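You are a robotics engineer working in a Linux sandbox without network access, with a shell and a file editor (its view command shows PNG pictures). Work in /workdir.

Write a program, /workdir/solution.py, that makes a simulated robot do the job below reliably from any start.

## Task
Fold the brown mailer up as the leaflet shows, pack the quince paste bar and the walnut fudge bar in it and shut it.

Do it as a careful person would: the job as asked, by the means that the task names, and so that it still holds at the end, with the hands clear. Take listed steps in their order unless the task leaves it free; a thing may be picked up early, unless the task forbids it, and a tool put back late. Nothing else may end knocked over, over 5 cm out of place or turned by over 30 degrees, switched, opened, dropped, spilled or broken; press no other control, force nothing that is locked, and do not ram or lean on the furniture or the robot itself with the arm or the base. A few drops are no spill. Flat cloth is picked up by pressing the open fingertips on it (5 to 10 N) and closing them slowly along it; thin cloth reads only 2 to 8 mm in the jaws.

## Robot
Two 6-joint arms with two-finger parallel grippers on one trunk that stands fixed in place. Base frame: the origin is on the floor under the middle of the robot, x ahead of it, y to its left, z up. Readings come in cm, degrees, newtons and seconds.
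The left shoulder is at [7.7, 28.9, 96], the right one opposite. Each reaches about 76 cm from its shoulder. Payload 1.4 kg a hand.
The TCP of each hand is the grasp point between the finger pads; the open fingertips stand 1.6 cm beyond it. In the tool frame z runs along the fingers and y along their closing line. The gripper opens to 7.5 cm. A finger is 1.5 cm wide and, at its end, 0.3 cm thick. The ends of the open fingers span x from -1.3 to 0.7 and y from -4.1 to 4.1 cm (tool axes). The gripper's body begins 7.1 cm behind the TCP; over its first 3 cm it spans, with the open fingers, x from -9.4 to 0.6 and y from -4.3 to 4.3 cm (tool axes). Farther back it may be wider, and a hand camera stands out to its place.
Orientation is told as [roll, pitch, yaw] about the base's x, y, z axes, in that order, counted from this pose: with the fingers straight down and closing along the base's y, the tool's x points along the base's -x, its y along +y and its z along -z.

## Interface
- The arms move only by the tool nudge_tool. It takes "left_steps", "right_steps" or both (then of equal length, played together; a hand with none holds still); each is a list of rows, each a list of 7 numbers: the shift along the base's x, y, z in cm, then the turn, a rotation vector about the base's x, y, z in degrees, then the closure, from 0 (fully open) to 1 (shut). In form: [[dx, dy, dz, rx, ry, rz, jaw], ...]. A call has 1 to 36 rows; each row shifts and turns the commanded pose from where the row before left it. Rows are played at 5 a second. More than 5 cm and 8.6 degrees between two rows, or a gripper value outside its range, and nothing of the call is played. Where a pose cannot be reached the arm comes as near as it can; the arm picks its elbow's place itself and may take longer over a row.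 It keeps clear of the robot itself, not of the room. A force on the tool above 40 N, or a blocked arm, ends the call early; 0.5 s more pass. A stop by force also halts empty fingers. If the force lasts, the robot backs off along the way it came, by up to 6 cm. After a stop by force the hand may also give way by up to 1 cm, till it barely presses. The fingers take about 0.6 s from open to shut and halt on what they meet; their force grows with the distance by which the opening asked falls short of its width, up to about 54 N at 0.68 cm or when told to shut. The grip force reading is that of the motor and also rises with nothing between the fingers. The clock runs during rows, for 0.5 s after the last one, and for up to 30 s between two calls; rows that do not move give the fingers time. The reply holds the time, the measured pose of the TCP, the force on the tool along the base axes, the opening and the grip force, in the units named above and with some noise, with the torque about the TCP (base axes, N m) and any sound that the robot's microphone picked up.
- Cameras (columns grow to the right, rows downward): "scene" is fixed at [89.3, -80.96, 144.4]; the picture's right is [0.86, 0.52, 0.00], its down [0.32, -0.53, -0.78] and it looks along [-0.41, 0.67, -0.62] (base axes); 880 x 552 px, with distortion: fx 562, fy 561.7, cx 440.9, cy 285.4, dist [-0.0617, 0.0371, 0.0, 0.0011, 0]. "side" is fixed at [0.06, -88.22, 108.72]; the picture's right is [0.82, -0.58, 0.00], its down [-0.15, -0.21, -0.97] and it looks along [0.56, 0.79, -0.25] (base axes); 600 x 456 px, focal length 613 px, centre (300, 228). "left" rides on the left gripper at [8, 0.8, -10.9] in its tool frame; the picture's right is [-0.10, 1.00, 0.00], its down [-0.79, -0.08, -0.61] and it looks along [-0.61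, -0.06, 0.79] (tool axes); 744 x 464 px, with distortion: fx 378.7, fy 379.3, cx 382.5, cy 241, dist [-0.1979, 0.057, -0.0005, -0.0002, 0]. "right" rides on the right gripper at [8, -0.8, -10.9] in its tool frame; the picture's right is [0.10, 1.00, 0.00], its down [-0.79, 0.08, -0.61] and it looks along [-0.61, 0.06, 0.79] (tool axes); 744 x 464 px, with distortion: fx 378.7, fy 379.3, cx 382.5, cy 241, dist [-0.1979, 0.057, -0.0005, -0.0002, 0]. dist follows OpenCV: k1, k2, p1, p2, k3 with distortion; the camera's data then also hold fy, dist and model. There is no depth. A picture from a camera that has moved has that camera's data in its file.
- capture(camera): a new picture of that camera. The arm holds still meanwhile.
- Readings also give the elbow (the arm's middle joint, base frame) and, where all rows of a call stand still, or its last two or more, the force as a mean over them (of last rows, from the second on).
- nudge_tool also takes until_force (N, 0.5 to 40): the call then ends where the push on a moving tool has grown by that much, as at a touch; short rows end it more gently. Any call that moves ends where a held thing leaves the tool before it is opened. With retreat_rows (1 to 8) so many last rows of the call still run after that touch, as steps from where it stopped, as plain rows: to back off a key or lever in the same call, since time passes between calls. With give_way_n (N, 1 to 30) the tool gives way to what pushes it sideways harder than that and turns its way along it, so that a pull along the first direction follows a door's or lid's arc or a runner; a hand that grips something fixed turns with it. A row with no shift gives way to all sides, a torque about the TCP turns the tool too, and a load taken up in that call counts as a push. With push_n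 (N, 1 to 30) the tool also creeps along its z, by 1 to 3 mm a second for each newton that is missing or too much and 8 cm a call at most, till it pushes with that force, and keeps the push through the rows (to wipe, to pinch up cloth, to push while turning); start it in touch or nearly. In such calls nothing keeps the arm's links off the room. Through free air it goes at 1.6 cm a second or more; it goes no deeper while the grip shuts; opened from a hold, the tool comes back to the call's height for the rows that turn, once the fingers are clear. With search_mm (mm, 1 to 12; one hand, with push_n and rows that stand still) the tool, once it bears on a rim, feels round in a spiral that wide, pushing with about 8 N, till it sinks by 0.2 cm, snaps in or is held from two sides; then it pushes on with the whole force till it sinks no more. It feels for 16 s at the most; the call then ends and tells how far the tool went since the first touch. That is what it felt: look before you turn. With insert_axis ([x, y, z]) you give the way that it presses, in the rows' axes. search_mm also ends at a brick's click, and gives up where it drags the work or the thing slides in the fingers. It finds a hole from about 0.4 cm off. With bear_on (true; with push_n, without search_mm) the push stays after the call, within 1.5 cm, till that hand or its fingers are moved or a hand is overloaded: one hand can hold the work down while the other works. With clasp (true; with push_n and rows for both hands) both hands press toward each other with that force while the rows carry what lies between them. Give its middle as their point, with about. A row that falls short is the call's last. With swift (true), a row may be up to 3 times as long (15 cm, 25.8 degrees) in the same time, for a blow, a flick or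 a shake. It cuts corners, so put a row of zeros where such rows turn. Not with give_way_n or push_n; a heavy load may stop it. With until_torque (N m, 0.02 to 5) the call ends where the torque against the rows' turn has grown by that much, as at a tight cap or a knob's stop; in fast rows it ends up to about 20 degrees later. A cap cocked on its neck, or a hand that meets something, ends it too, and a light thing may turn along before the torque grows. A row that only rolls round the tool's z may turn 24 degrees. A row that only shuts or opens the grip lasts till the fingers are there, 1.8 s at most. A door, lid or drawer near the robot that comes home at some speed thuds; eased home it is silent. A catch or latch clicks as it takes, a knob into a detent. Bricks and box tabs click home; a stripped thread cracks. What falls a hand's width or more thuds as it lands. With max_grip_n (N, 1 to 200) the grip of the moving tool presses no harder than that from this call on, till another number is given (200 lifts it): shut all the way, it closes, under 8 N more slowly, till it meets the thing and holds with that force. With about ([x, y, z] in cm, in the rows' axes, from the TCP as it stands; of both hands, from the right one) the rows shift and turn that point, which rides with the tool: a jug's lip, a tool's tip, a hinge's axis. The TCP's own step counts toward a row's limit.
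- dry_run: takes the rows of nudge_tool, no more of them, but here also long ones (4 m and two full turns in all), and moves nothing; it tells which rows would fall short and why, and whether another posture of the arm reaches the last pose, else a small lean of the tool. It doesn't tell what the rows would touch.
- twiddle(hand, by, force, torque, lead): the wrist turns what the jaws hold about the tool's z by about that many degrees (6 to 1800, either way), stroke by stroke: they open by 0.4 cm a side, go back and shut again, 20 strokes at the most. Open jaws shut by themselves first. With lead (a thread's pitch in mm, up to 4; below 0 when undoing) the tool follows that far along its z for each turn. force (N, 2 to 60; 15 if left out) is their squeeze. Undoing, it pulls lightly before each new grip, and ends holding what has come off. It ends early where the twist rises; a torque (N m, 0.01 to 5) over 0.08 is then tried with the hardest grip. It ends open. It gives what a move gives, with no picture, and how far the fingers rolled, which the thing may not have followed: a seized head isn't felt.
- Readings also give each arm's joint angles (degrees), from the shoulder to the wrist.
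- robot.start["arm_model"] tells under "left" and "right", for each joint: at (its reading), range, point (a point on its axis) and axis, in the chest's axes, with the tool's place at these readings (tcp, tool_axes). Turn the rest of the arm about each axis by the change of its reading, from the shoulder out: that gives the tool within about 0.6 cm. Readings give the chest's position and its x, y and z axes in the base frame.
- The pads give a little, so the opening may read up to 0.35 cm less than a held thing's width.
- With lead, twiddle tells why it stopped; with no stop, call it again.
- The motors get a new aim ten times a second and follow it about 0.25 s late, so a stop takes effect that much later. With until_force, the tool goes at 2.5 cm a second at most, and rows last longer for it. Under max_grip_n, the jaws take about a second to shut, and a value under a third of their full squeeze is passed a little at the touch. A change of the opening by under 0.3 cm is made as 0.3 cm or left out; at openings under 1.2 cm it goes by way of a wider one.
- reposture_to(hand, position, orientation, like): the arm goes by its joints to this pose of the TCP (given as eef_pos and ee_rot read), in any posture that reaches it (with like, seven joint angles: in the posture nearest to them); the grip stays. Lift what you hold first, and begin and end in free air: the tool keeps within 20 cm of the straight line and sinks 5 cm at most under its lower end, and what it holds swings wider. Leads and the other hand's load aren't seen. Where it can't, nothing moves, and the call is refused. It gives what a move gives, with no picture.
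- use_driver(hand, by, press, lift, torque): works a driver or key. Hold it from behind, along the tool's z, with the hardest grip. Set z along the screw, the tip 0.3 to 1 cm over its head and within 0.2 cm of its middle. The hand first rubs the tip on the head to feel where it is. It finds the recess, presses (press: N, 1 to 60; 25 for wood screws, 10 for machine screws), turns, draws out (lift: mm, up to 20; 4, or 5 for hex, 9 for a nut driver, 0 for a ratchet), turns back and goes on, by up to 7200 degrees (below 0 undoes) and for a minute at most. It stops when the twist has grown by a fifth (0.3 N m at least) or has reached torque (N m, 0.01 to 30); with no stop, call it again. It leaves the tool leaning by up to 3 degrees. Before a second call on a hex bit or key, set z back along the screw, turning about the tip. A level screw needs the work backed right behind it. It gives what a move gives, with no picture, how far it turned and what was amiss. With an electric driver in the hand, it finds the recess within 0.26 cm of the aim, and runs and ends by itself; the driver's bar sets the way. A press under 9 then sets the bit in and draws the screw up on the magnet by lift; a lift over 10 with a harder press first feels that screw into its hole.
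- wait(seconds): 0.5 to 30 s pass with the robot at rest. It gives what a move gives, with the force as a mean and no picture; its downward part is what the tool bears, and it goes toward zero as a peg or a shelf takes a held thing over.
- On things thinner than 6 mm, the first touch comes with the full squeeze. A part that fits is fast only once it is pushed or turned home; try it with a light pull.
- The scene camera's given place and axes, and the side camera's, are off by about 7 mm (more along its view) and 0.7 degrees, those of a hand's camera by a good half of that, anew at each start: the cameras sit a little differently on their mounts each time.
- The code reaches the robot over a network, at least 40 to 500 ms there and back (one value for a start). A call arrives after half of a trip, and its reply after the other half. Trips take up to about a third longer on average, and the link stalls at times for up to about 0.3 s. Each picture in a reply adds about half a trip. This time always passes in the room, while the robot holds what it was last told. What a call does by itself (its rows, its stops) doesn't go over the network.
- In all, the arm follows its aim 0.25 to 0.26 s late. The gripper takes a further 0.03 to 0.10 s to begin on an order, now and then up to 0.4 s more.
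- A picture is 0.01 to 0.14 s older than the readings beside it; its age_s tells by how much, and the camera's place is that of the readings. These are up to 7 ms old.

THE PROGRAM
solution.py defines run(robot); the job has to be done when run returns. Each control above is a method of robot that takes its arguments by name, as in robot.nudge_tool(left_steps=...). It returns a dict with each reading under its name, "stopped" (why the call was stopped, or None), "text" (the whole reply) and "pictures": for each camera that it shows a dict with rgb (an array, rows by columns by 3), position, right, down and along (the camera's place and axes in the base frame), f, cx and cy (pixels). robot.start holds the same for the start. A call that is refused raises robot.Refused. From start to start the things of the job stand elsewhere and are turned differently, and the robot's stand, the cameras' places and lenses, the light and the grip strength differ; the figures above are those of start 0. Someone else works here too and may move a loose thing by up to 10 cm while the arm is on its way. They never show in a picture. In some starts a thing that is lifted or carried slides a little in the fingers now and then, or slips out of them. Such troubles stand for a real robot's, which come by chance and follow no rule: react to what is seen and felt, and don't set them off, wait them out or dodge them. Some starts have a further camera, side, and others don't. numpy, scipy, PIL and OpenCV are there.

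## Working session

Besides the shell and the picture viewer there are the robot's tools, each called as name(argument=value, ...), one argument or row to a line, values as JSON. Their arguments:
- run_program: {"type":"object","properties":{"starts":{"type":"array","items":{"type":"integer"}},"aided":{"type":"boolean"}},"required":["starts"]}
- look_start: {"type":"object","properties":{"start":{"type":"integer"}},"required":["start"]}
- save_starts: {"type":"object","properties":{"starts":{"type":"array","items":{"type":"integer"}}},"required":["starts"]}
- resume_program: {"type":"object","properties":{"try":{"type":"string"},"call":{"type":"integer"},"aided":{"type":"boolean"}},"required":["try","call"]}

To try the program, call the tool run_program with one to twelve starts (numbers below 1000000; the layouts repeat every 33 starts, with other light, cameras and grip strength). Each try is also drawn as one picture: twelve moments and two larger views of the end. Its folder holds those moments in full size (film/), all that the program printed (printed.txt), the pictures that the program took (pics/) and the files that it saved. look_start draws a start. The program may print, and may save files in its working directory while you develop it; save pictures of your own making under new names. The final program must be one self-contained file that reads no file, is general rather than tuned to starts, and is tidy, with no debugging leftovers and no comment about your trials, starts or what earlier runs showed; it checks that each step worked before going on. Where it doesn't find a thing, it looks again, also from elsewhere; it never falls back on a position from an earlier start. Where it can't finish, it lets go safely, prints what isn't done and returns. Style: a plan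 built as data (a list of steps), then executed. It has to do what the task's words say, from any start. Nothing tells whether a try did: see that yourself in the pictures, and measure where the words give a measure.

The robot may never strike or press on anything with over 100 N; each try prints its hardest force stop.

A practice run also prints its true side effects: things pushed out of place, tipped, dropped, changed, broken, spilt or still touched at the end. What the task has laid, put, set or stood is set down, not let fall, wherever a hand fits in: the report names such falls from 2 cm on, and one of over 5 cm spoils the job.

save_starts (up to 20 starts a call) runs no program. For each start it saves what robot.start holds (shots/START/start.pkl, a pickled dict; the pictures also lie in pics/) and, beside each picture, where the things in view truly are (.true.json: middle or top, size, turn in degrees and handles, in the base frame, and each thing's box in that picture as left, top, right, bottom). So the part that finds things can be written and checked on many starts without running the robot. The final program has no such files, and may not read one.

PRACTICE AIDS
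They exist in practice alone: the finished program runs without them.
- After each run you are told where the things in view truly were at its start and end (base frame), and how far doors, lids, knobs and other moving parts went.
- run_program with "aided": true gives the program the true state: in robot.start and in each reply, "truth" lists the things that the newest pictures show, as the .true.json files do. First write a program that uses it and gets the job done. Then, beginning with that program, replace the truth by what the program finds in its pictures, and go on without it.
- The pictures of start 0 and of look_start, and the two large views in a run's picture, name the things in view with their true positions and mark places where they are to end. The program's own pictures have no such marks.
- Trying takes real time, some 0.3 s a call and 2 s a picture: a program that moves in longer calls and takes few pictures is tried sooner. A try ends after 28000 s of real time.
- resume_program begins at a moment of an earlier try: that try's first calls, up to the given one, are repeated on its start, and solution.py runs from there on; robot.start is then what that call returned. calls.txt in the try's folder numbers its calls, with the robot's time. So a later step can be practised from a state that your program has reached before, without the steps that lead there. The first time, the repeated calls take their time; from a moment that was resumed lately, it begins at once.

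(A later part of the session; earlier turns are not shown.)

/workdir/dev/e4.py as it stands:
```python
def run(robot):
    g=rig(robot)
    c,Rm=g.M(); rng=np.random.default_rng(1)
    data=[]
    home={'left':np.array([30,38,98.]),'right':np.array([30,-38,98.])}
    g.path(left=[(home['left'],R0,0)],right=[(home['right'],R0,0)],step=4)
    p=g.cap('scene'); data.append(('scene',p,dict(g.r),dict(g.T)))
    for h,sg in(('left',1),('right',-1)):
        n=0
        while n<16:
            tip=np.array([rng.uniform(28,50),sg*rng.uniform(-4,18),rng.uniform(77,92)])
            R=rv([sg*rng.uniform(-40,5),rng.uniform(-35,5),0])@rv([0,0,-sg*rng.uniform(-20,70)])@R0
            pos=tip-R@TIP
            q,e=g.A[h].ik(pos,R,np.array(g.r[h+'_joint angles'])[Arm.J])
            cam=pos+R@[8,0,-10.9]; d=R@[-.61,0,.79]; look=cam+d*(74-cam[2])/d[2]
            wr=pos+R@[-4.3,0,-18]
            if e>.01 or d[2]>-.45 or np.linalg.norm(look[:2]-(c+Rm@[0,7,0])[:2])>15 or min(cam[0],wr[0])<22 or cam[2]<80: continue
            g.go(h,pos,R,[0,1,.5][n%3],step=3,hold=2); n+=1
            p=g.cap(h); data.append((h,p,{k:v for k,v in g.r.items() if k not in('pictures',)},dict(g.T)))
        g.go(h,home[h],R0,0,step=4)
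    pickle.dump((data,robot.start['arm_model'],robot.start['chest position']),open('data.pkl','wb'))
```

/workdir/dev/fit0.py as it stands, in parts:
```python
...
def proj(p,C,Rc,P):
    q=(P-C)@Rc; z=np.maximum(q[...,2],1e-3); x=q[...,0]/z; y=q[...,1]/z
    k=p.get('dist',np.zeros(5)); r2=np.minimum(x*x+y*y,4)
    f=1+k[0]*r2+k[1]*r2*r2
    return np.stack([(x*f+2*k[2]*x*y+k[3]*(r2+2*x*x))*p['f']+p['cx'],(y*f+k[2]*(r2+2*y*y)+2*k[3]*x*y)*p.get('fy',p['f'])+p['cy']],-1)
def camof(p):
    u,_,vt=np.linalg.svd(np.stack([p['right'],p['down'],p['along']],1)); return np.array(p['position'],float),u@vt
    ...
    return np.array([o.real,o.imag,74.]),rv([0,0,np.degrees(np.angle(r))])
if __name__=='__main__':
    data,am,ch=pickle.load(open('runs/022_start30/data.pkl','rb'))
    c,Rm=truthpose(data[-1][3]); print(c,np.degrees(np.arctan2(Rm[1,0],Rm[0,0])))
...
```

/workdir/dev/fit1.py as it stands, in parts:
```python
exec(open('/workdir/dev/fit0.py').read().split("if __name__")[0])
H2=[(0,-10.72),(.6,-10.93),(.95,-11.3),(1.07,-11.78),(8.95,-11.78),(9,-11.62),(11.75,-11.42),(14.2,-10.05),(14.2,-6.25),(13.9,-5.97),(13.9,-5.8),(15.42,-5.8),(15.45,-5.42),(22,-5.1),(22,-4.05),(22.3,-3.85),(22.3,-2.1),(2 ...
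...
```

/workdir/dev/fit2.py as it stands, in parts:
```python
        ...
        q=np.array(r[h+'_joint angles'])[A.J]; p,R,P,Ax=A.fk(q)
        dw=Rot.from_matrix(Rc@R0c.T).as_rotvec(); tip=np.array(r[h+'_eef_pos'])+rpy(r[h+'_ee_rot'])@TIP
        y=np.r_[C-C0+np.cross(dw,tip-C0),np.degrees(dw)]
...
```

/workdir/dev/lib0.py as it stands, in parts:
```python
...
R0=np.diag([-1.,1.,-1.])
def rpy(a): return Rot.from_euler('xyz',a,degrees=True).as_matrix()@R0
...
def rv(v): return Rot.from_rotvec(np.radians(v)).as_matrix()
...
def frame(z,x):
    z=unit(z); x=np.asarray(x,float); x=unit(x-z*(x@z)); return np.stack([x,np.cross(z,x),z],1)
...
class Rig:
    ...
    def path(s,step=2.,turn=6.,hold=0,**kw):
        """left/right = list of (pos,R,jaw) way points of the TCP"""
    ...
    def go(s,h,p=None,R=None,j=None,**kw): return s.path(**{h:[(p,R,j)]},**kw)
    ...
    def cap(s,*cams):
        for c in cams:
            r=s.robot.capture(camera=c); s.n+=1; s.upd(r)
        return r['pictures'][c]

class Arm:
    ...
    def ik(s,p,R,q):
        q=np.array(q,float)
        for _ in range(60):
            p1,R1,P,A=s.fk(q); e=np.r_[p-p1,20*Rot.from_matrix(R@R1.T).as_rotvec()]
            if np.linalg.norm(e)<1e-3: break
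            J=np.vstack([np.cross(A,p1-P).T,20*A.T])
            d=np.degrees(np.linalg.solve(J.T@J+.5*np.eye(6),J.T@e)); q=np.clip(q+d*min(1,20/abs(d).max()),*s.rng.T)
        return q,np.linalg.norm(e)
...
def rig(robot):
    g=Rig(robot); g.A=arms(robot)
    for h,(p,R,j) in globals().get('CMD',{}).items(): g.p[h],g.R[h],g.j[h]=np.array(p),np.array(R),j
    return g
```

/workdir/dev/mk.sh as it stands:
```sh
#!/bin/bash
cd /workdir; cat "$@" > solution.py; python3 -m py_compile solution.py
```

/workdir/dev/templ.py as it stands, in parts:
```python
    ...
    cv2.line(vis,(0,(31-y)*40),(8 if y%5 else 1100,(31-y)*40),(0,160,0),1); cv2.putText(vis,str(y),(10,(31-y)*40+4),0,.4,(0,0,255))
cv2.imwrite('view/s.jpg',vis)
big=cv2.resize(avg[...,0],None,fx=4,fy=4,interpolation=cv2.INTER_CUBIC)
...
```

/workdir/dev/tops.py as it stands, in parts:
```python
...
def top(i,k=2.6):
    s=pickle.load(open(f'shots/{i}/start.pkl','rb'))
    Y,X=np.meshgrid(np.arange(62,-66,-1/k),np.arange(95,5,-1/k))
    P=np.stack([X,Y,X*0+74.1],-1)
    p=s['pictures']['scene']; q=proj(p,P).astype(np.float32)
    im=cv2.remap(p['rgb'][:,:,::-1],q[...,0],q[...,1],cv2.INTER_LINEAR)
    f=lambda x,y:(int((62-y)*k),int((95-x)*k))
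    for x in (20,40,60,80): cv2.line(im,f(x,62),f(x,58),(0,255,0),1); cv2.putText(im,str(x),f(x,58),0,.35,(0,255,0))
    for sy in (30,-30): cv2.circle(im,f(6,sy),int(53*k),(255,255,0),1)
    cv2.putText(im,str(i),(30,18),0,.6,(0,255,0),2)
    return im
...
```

```bash
cd /workdir
cat > dev/fr.py <<'EOF'
exec(open('/workdir/dev/lib0.py').read())
import sys,glob
log,am=pickle.load(open(glob.glob('runs/%03d_*'%int(sys.argv[1]))[0]+'/log.pkl','rb'))
for h in('left','right'):
    A=Arm(am[h],np.array(log[0]['r']['chest position'])); prev=None; prevc=None; rows=[]
    for e in log:
        if not e['last']: continue
        q=np.array(e['r'][h+'_joint angles'])[A.J]; p,R,j=e['cmd'][h]; qc,err=A.ik(p,R,q)
        if prev is not None and np.abs(qc-prevc).max()>1:
            qb,_=A.ik(p+.08*(pp-p),rv(.08*np.degrees(Rot.from_matrix(pR@R.T).as_rotvec()))@R,qc)
            rows.append((qc-qb,qc-q))
        prev=q; prevc=qc; pp,pR=p,R
    for j in range(6):
        s=sorted((r[0][j],r[1][j]) for r in rows); print(h,j,' '.join('%.1f:%.2f'%x for x in s))
EOF
python3 dev/fr.py 22
```

```text
left 0 -6.4:-0.03 -3.9:-0.11 -2.9:-0.32 -2.2:-0.36 -1.0:-0.43 -0.8:-0.21 -0.2:-0.33 0.1:-0.27 0.3:0.17 0.6:0.02 0.8:-0.51 1.3:0.13 2.0:0.39 2.0:0.14 2.3:0.02 2.7:0.15 2.7:-0.20
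left 1 -2.8:-0.65 -1.2:-0.69 -0.8:-0.35 -0.6:-0.72 -0.2:0.18 -0.1:-1.08 0.2:0.18 0.2:-0.91 0.3:0.31 0.6:0.40 1.3:1.01 1.6:0.18 2.7:0.79 3.2:0.64 3.3:0.49 3.5:0.07 4.3:0.67
left 2 -7.2:0.04 -7.1:-0.63 -3.1:-0.67 -2.5:-0.24 -2.5:-1.04 -2.1:-0.31 -1.7:-0.82 -1.6:-1.85 -1.0:-0.59 -0.6:-0.19 -0.1:0.22 0.1:-0.23 0.2:0.28 0.8:0.51 0.8:0.28 2.3:-0.08 3.4:-0.12
left 3 -4.1:-0.33 -2.4:0.16 -1.2:-0.04 -1.2:0.44 -1.0:0.63 -0.3:-0.26 -0.1:0.91 0.3:0.31 0.5:0.12 0.8:1.02 1.3:0.69 1.4:0.74 1.5:0.32 1.6:0.26 3.1:0.37 4.5:0.64 5.0:0.09
left 4 -2.9:-0.17 -2.7:-0.70 -2.1:-0.66 -1.5:-0.28 -0.7:-0.50 -0.3:-0.30 -0.2:-0.23 -0.0:0.27 0.2:0.12 0.4:0.31 0.8:0.31 0.9:0.55 1.1:0.34 1.3:0.45 1.5:0.39 2.0:0.18 2.9:0.66
left 5 -4.2:-0.21 -3.9:-0.23 -3.8:-0.59 -3.8:-0.12 -2.4:-0.70 -2.0:-0.50 -0.6:-0.45 0.1:0.03 0.3:0.37 0.7:0.46 0.8:-0.19 1.0:0.27 1.2:0.05 1.4:-0.48 3.0:0.02 3.9:0.55 5.6:0.02
right 0 -4.7:-0.12 -1.6:-0.30 -1.0:-0.07 -0.9:-0.18 -0.9:-0.36 -0.6:-0.11 -0.3:-0.34 -0.1:0.21 -0.0:-0.27 0.6:0.17 0.7:-0.06 0.7:0.21 0.8:0.19 0.8:0.35 0.9:0.35 1.3:0.06 3.4:-0.13
right 1 -3.0:-0.66 -2.8:-0.69 -1.8:-1.13 -1.4:-0.43 -1.2:-1.14 -0.9:-0.80 -0.8:-0.26 -0.0:-0.63 0.1:-0.43 0.5:0.35 0.8:0.60 1.1:0.59 1.8:0.19 2.0:-0.03 2.4:0.81 3.2:0.76 4.4:0.31
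right 2 -5.2:-1.02 -3.7:-0.83 -2.4:0.38 -1.2:0.14 -1.1:0.04 -0.7:-0.17 -0.3:-0.62 -0.2:-0.61 -0.2:-0.55 0.2:-0.06 0.6:0.16 0.7:0.75 1.4:0.13 1.7:0.50 1.7:-0.37 2.4:0.62 2.5:0.08
right 3 -7.0:-0.95 -1.9:-0.36 -1.7:-0.48 -1.6:-0.84 -1.4:-0.73 -1.0:-0.40 -0.8:0.04 -0.7:-0.06 -0.5:-0.08 -0.0:-0.04 0.2:0.34 0.9:-0.12 1.8:0.79 1.9:-0.39 1.9:0.15 2.0:0.19 4.3:0.70
right 4 -2.7:-0.35 -2.1:0.04 -2.0:-0.65 -1.5:-0.51 -1.1:-0.38 -0.5:-0.50 -0.4:-0.10 -0.0:0.13 0.4:-0.17 1.1:0.34 1.2:0.20 1.3:0.40 1.5:0.32 1.6:0.01 2.2:0.09 2.2:0.36 2.4:0.25
right 5 -5.8:-0.21 -5.4:-0.51 -4.8:-0.77 -4.1:-0.26 -3.4:-0.11 -3.3:-0.35 -3.1:-0.31 -2.8:-0.27 -0.3:-0.12 0.5:0.15 0.6:0.22 1.3:0.32 4.8:0.45 5.2:0.70 5.7:0.32 6.2:0.29 7.4:0.45
```

```bash
cd /workdir; cat > dev/t1.py <<'EOF'
exec(open('/workdir/dev/fit0.py').read().split("if __name__")[0])
data,am,ch=pickle.load(open('runs/022_start30/data.pkl','rb'))
ims=[]
for i in (1,2,3,17,18,19):
    h,p,r,T=data[i]; R=rpy(r[h+'_ee_rot']); o=np.array(r[h+'_eef_pos']); C,Rc=camof(p); w=r[h+'_width']
    for s in(-1,1):
        if w<1 and s>0: continue
        x=proj(p,C,Rc,o+R@[.7,s*(w/2+.15),1.6]); k=5
        M=np.array([[k,0,150-k*x[0]],[0,k,110-k*x[1]]]); im=cv2.warpAffine(p['rgb'][...,::-1],M,(300,330),flags=cv2.INTER_CUBIC)
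        im=(255*(im/255)**.6).astype(np.uint8)
        for X in(.7,-.3,-1.3):
            for Y in(0,.3):
                y=proj(p,C,Rc,o+R@[X,s*(w/2+Y),1.6]); cv2.circle(im,tuple((M@[*y,1]).astype(int)),2,(0,255,0),-1)
        cv2.putText(im,'%s %.2f'%(h,w),(5,15),0,.5,(0,0,255)); ims.append(im)
cv2.imwrite('view/s.jpg',np.vstack([np.hstack(ims[:5]),np.hstack(ims[5:10])]))
print({k:v for k,v in p.items() if k!='rgb'}); print(R.T@(C-o),R.T@Rc)
EOF
python3 dev/t1.py
```

```text
{'position': array([ 40.17, -21.59,  95.34]), 'right': array([-0.96,  0.28, -0.05]), 'down': array([0.2 , 0.78, 0.6 ]), 'along': array([ 0.21,  0.56, -0.8 ]), 'f': 378.7, 'cx': 382.5, 'cy': 241.0, 'fy': 379.3, 'dist': array([-0.2 ,  0.06, -0.  , -0.  ,  0.  ]), 'model': 'radial', 'age_s': 0.036}
[  7.97  -0.65 -10.93] [[ 0.1  -0.79 -0.61]
 [ 1.    0.08  0.06]
 [-0.   -0.61  0.79]]
```

View /workdir/view/s.jpg

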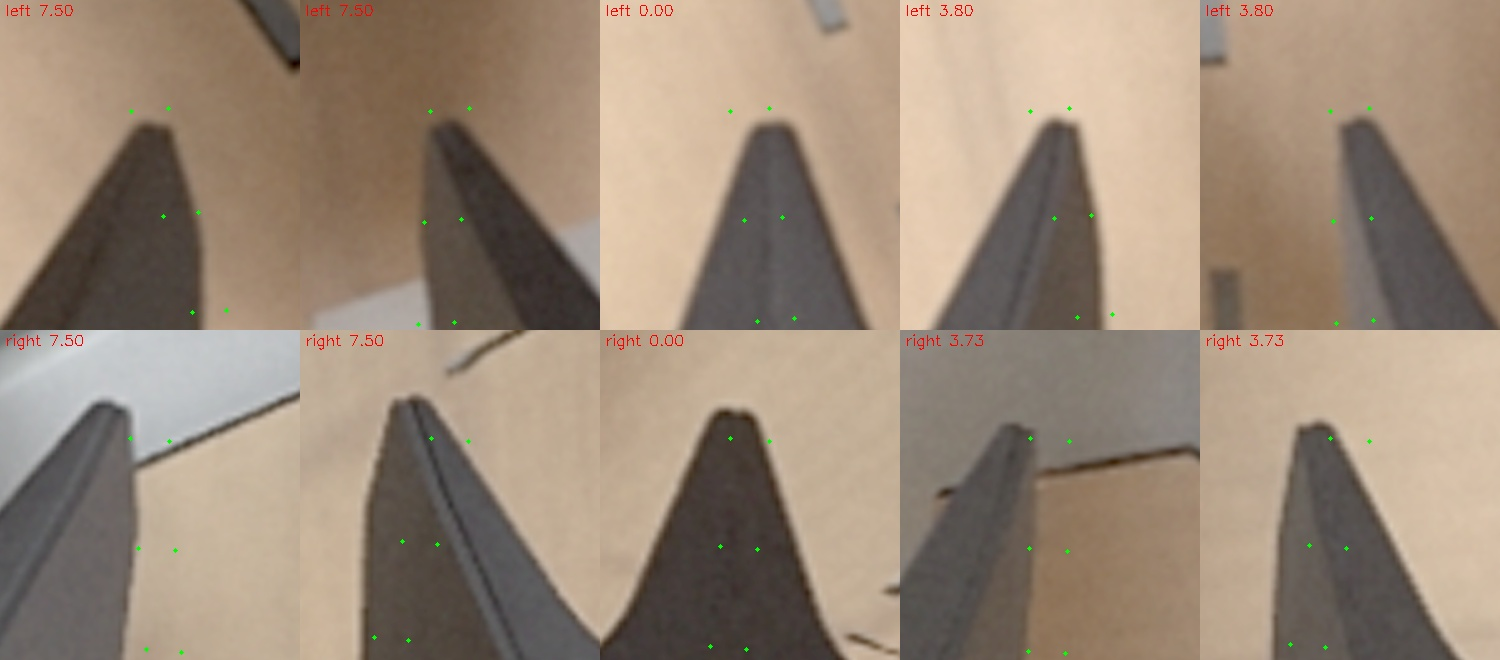

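```bash
cd /workdir; cat > dev/t1.py <<'EOF'
exec(open('/workdir/dev/fit0.py').read().split("if __name__")[0])
np.set_printoptions(precision=3)
data,am,ch=pickle.load(open('runs/022_start30/data.pkl','rb'))
print(repr(data[19][1]['right']), data[19][1]['dist'].tolist(),data[19][2]['right_ee_rot'])
for h,p,r,T in data[17:25]:
    R=rpy(r[h+'_ee_rot']); o=np.array(r[h+'_eef_pos']); C,Rc=camof(p)
    print(R.T@(C-o),Rot.from_matrix(R.T@Rc).as_euler('xyz',degrees=True),p['age_s'])
for h in('left','right'):
    out=[];M=[]
    for i in range(33):
        s=pickle.load(open(f'shots/{i}/start.pkl','rb')); p=s['pictures'][h]; R=rpy(s[h+'_ee_rot']); o=np.array(s[h+'_eef_pos']); C,Rc=camof(p); w=s[h+'_width']
        M.append(np.r_[R.T@(C-o),Rot.from_matrix(R.T@Rc).as_euler('xyz',degrees=True),p['f'],p['cx'],p['cy'],p['rgb'].shape[1],w]); row=[]
        for sg in(-1,1):
            x=proj(p,C,Rc,o+R@[.7,sg*(w/2+.1),1.6]); x0,y0=int(x[0])-25,int(x[1])-25
            L=cv2.GaussianBlur(p['rgb'][y0:y0+60,x0:x0+51].astype(np.float32).max(2),(0,0),.6)
            dark=np.percentile(L[50:],15); bg=np.median(L[:8]); m=L<(dark+bg)/2
            n,lab=cv2.connectedComponents(m.astype(np.uint8)); k=np.bincount(lab[-1][lab[-1]>0],minlength=2).argmax(); ys,xs=np.nonzero(lab==k)
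            t=ys.min(); row+=[x0+xs[ys<=t+2].mean()-x[0],y0+t-.5-x[1]] if bg>dark+35 and t>0 else [np.nan]*2
        out.append(row)
    print(h,np.mean(M,0),np.std(M,0)); print(np.nanmedian(out,0),np.nanstd(out,0),np.isnan(out).sum(0))
EOF
python3 dev/t1.py
```

```text
array([-0.958,  0.283, -0.052]) [-0.1979, 0.057, -0.0005, -0.0002, 0.0] [-3.1, 1.0, 67.9]
[  8.118  -0.763 -10.888] [-37.771   0.117  84.319] 0.041
[  8.098  -0.686 -10.957] [-37.839   0.069  84.46 ] 0.029
[  7.971  -0.653 -10.933] [-37.882   0.008  84.432] 0.036
[  8.085  -0.7   -10.989] [-37.823   0.141  84.408] 0.043
[  7.987  -0.699 -10.945] [-37.818  -0.022  84.38 ] 0.037
[  8.122  -0.755 -10.904] [-37.801   0.149  84.403] 0.045
[  8.08   -0.7   -10.963] [-37.796   0.055  84.458] 0.02
[  8.114  -0.72  -10.914] [-37.848   0.151  84.362] 0.031
left [  8.007   0.783 -10.911 -37.739  -0.007  95.571 378.7   382.5   241.    744.      7.498] [0.026 0.023 0.017 0.06  0.048 0.062 0.    0.    0.    0.    0.008]
[-0.345  2.403  3.052  1.316] [7.754 5.597 6.918 8.503] [ 0  0 10 10]
right [  8.03   -0.754 -10.939 -37.742  -0.006  84.386 378.7   382.5   241.    744.      7.498] [0.088 0.078 0.029 0.052 0.047 0.049 0.    0.    0.    0.    0.008]
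[-2.391  1.801  0.993  1.975] [8.665 7.424 7.063 7.174] [2 2 1 1]
```

```bash
cd /workdir; cat > dev/e4.py <<'EOF'
def run(robot):
    g=rig(robot); data=[]
    Rl=frame([0,-.8,-.6],[0,.6,-.8])
    Rl=frame([0,-.5,-.86],[0,.86,-.5])
    g.path(left=[(np.array([36,24,88.]),rv([0,0,-90])@R0,1)],right=[(np.array([36,-8,80.]),R0,0)],step=4)
    g.go('left',[36,22,84],Rl,1,step=4)
    for yaw,j in((0,0),(90,0),(90,1),(-60,0)):
        g.go('right',None,rv([0,0,yaw])@R0,j,hold=3,turn=8)
        data.append((g.cap('left'),{k:v for k,v in g.r.items() if k!='pictures'},g.cap('scene')))
    pickle.dump(data,open('data.pkl','wb'))
EOF
dev/mk.sh dev/lib0.py dev/e4.py
```

```text
(no output)
```

run_program(
  starts=[30],
)

```text
start 30: the program ran to its end; ended at 23 s after 14 calls; force stops 0; side effects: none; picture: runs/023_start30/film.png
truly, at the start (base frame, cm): brown mailer middle [41.5, 4.7, 74.1], turned -96.0 degrees; quince paste bar middle [42.7, 35.6, 74.9], turned -150.0 degrees; brown mailer inside top [41.9, 4.7, 74.3], turned -96.0 degrees; walnut fudge bar middle [43.7, -32.4, 74.8], turned -103.0 degrees; brown mailer right front ear middle [31.8, -5.8, 74.1], turned to -0.0 degrees (shut 90.0, open 0.0); brown mailer right wall top middle [39.8, -11.0, 74.1], turned to 0.0 degrees (shut 90.0, open 0.0); brown mailer right inner wall middle [39.5, -14.3, 74.1], turned to 0.0 degrees (shut 90.0, open 0.0); brown mailer right outer wall middle [40.2, -7.6, 74.1], turned to -0.0 degrees (shut 90.0, open 0.0); brown mailer left front ear middle [34.2, 17.1, 74.1], turned to -0.0 degrees (shut 90.0, open 0.0); brown mailer front wall middle [32.9, 5.7, 74.1], turned to 0.0 degrees (shut 90.0, open 0.0); brown mailer right back ear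 middle [48.8, -7.6, 74.1], turned to 0.0 degrees (shut 90.0, open 0.0); brown mailer left outer wall middle [42.8, 17.1, 74.1], turned to -0.0 degrees (shut 90.0, open 0.0); brown mailer left wall top middle [43.2, 20.4, 74.1], turned to 0.0 degrees (shut 90.0, open 0.0); brown mailer left inner wall middle [43.5, 23.7, 74.1], turned to 0.0 degrees (shut 90.0, open 0.0); brown mailer back wall middle [50.2, 3.8, 74.1], turned to -0.0 degrees (shut 90.0, open 0.0); brown mailer left back ear middle [51.3, 15.3, 74.1], turned to 0.0 degrees (shut 90.0, open 0.0)
truly, at the end (base frame, cm): brown mailer middle [41.5, 4.7, 74.1], turned -96.0 degrees; quince paste bar middle [42.7, 35.6, 74.9], turned -150.0 degrees; brown mailer inside top [41.9, 4.7, 74.3], turned -96.0 degrees; walnut fudge bar middle [43.7, -32.4, 74.8], turned -103.0 degrees; brown mailer right outer wall middle [40.2, -7.6, 74.1], turned to -0.0 degrees (shut 90.0, open 0.0); brown mailer right front ear middle [31.8, -5.8, 74.1], turned to -0.0 degrees (shut 90.0, open 0.0); brown mailer right wall top middle [39.8, -11.0, 74.1], turned to 0.0 degrees (shut 90.0, open 0.0); brown mailer right inner wall middle [39.5, -14.3, 74.1], turned to 0.0 degrees (shut 90.0, open 0.0); brown mailer left front ear middle [34.2, 17.1, 74.1], turned to -0.0 degrees (shut 90.0, open 0.0); brown mailer left wall top middle [43.2, 20.4, 74.1], turned to 0.0 degrees (shut 90.0, open 0.0); brown mailer left inner wall middle [43.5, 23.7, 74.1], turned to 0.0 degrees (shut 90.0, open 0.0); brown mailer left outer wall middle [42.8, 17.1, 74.1], turned to -0.0 degrees (shut 90.0, open 0.0); brown mailer right back ear middle [48.8, -7.6, 74.1], turned to 0.0 degrees (shut 90.0, open 0.0); brown mailer front wall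 middle [32.9, 5.7, 74.1], turned to 0.0 degrees (shut 90.0, open 0.0); brown mailer back wall middle [50.2, 3.8, 74.1], turned to -0.0 degrees (shut 90.0, open 0.0); brown mailer left back ear middle [51.3, 15.3, 74.1], turned to 0.0 degrees (shut 90.0, open 0.0)
truly, parts that move: brown mailer right front ear turns from 90 (shut) to 0 (open) degrees: -0 at the start, -0 to -0 on the way, -0 at the end; brown mailer right wall top turns from 90 (shut) to 0 (open) degrees: 0 at the start, 0 to 0 on the way, 0 at the end; brown mailer right inner wall turns from 90 (shut) to 0 (open) degrees: 0 at the start, 0 to 0 on the way, 0 at the end; brown mailer right outer wall turns from 90 (shut) to 0 (open) degrees: -0 at the start, -0 to -0 on the way, -0 at the end; brown mailer left front ear turns from 90 (shut) to 0 (open) degrees: -0 at the start, -0 to -0 on the way, -0 at the end; brown mailer front wall turns from 90 (shut) to 0 (open) degrees: 0 at the start, 0 to 0 on the way, 0 at the end; brown mailer right back ear turns from 90 (shut) to 0 (open) degrees: 0 at the start, 0 to 0 on the way, 0 at the end; brown mailer left outer wall turns from 90 (shut) to 0 (open) degrees: -0 at the start, -0 to -0 on the way, -0 at the end
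```

```bash
cd /workdir
cat > dev/t1.py <<'EOF'
exec(open('/workdir/dev/fit0.py').read().split("if __name__")[0])
data=pickle.load(open('runs/023_start30/data.pkl','rb')); ims=[]
for (p,r,sc),ax in zip(data[:3],(0,1,1)):
    R=rpy(r['right_ee_rot']); o=np.array(r['right_eef_pos']); C,Rc=camof(p)
    C=C+[0,.1,.2]; Rc=rv([0,1.5,0])@Rc; o=o+[-.1,.8,.5]; R=rv([1.5,-2,-3.2])@R
    k=22; A,Z=np.meshgrid(np.arange(-14,14,1/k),np.arange(-24,4,1/k)); P=np.zeros(A.shape+(3,)); P[...,ax]=A; P[...,2]=Z
    if ax==0: P[...,1]=3.75
    q=proj(p,C,Rc,o+P@R.T).astype(np.float32); im=cv2.remap(p['rgb'][...,::-1],q[...,0],q[...,1],cv2.INTER_CUBIC); im=(255*(im/255)**.55).astype(np.uint8)
    for a in range(-14,14,2):
        for z in range(-24,4,2): cv2.circle(im,((a+14)*k,(z+24)*k),2 if a*z==0 else 1,(0,255,0),-1)
    ims.append(im)
top=np.hstack(ims); b=np.hstack([cv2.resize((255*(d[i]['rgb'][...,::-1]/255)**.6).astype(np.uint8),(616,385)) for d,i in((data[3],0),(data[0],2),(data[1],2))])
cv2.imwrite('view/s.jpg',np.vstack([top,b]))
EOF
python3 dev/t1.py
```

```text
(no output)
```

View /workdir/view/s.jpg

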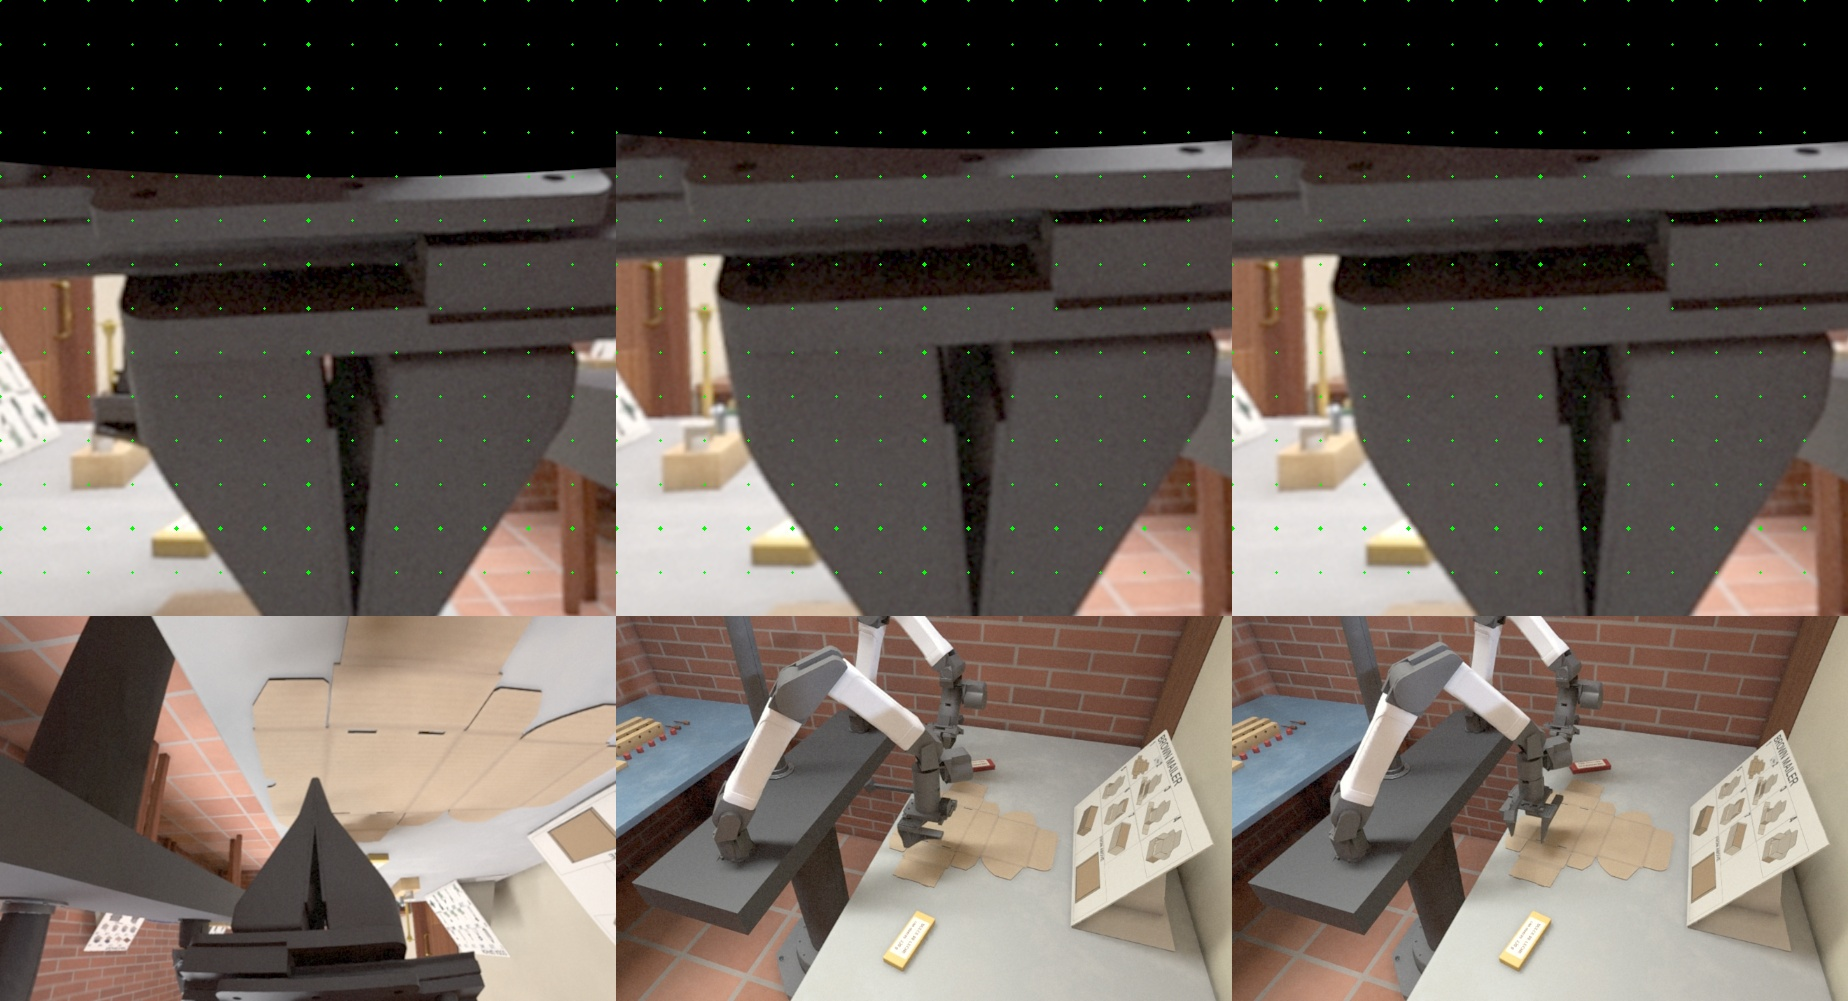

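```bash
cd /workdir; cat > dev/t1.py <<'EOF'
exec(open('/workdir/dev/fit0.py').read().split("if __name__")[0])
data=pickle.load(open('runs/023_start30/data.pkl','rb')); ims=[]
for (p,r,sc) in data:
    p=sc; R=rpy(r['right_ee_rot']); o=np.array(r['right_eef_pos']); C,Rc=camof(p)
    C=C+[-.21,.63,.83]; Rc=rv([-.55,.37,.6])@Rc; o=o+[-.1,.8,.5]; R=rv([1.5,-2,-3.2])@R
    x=proj(p,C,Rc,o+R@[-2,0,-9]); k=5; M=np.array([[k,0,250-k*x[0]],[0,k,350-k*x[1]]]); im=cv2.warpAffine(p['rgb'][...,::-1],M,(500,650),flags=cv2.INTER_CUBIC); im=(255*(im/255)**.55).astype(np.uint8)
    f=lambda P: tuple((M@[*proj(p,C,Rc,o+R@np.array(P,float)),1]).astype(int))
    w=r['right_width']/2
    for z in(-7.1,-10.1):
        B=[(.6,4.3,z),(.6,-4.3,z),(-9.4,-4.3,z),(-9.4,4.3,z)]
        for a,b in zip(B,B[1:]+B[:1]): cv2.line(im,f(a),f(b),(0,255,0),1)
    for s in(-1,1):
        cv2.line(im,f((.7,s*w,1.6)),f((-1.3,s*w,1.6)),(0,0,255),1)
    cv2.circle(im,f((8,-.8,-10.9)),3,(255,0,0),-1); cv2.line(im,f((-4.3,0,-7)),f((-4.3,0,-22)),(255,255,0),1)
    ims.append(im)
cv2.imwrite('view/s.jpg',np.hstack(ims))
EOF
python3 dev/t1.py
```

```text
(no output)
```

View /workdir/view/s.jpg

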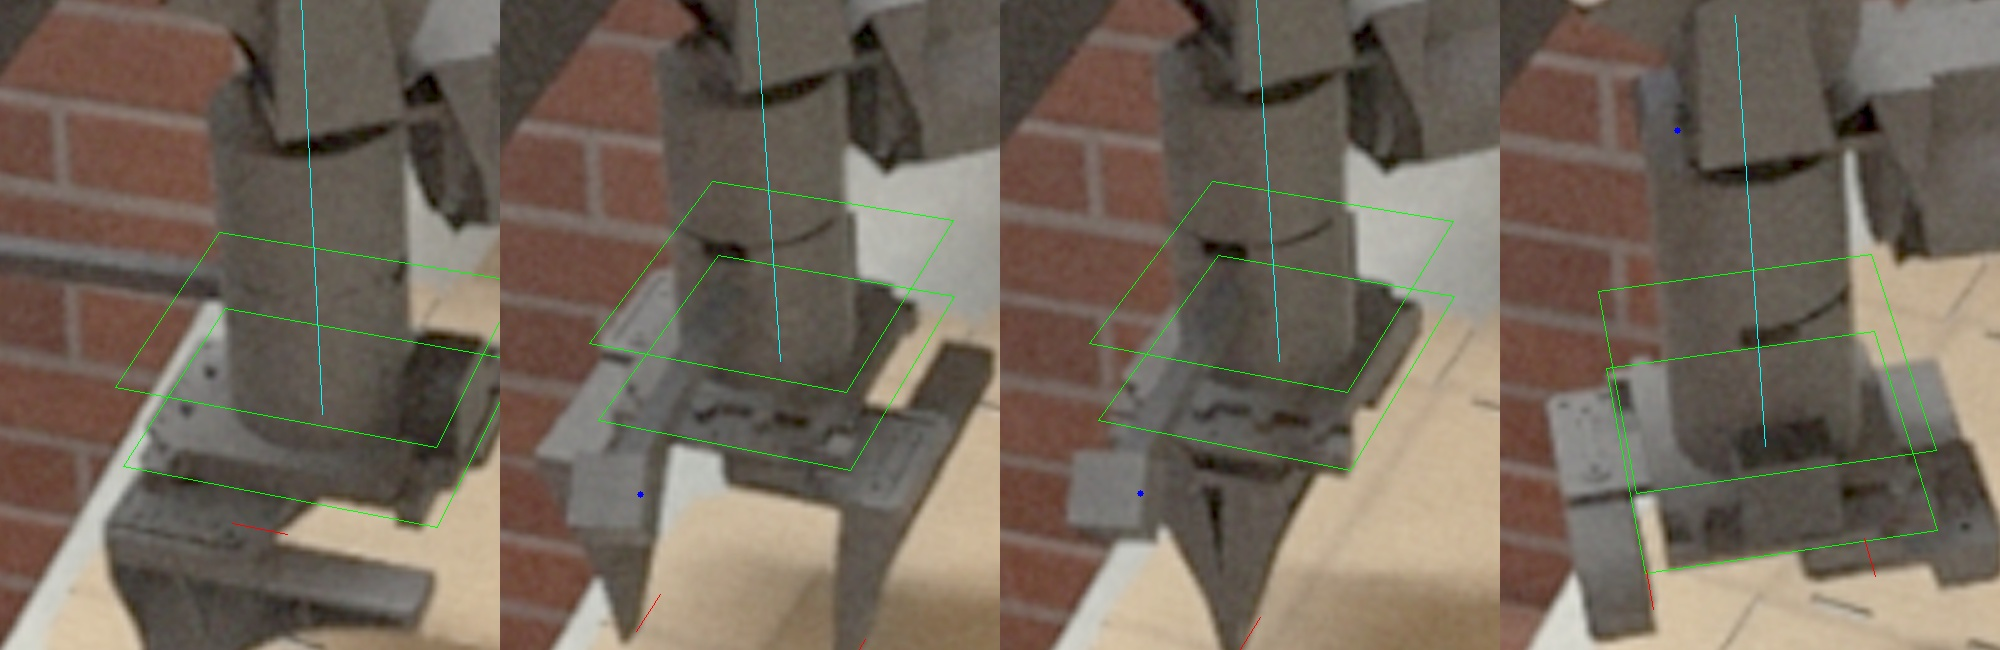

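```bash
cd /workdir; cat > dev/t1.py <<'EOF'
exec(open('/workdir/dev/fit0.py').read().split("if __name__")[0])
data=pickle.load(open('runs/023_start30/data.pkl','rb')); ims=[]
for i,ax,off in((0,0,-4.3),(1,1,.5),(2,1,.5)):
    _,r,p=data[i]; R=rpy(r['right_ee_rot']); o=np.array(r['right_eef_pos']); C,Rc=camof(p)
    C=C+[-.21,.63,.83]; Rc=rv([-.55,.37,.6])@Rc; o=o+[-.1,.8,.5]; R=rv([1.5,-2,-3.2])@R
    k=26; A,Z=np.meshgrid(np.arange(-12,12,1/k),np.arange(-16,4,1/k)); P=np.zeros(A.shape+(3,)); P[...,ax]=A; P[...,2]=Z; P[...,1-ax]=off
    q=proj(p,C,Rc,o+P@R.T).astype(np.float32); im=cv2.remap(p['rgb'][...,::-1],q[...,0],q[...,1],cv2.INTER_CUBIC); im=(255*(im/255)**.55).astype(np.uint8)
    for a in range(-12,12,2):
        for z in range(-16,4,2): cv2.circle(im,((a+12)*k,(z+16)*k),2 if a*z==0 else 1,(0,255,0),-1)
    ims.append(im)
cv2.imwrite('view/s.jpg',np.hstack(ims))
EOF
python3 dev/t1.py
```

```text
(no output)
```

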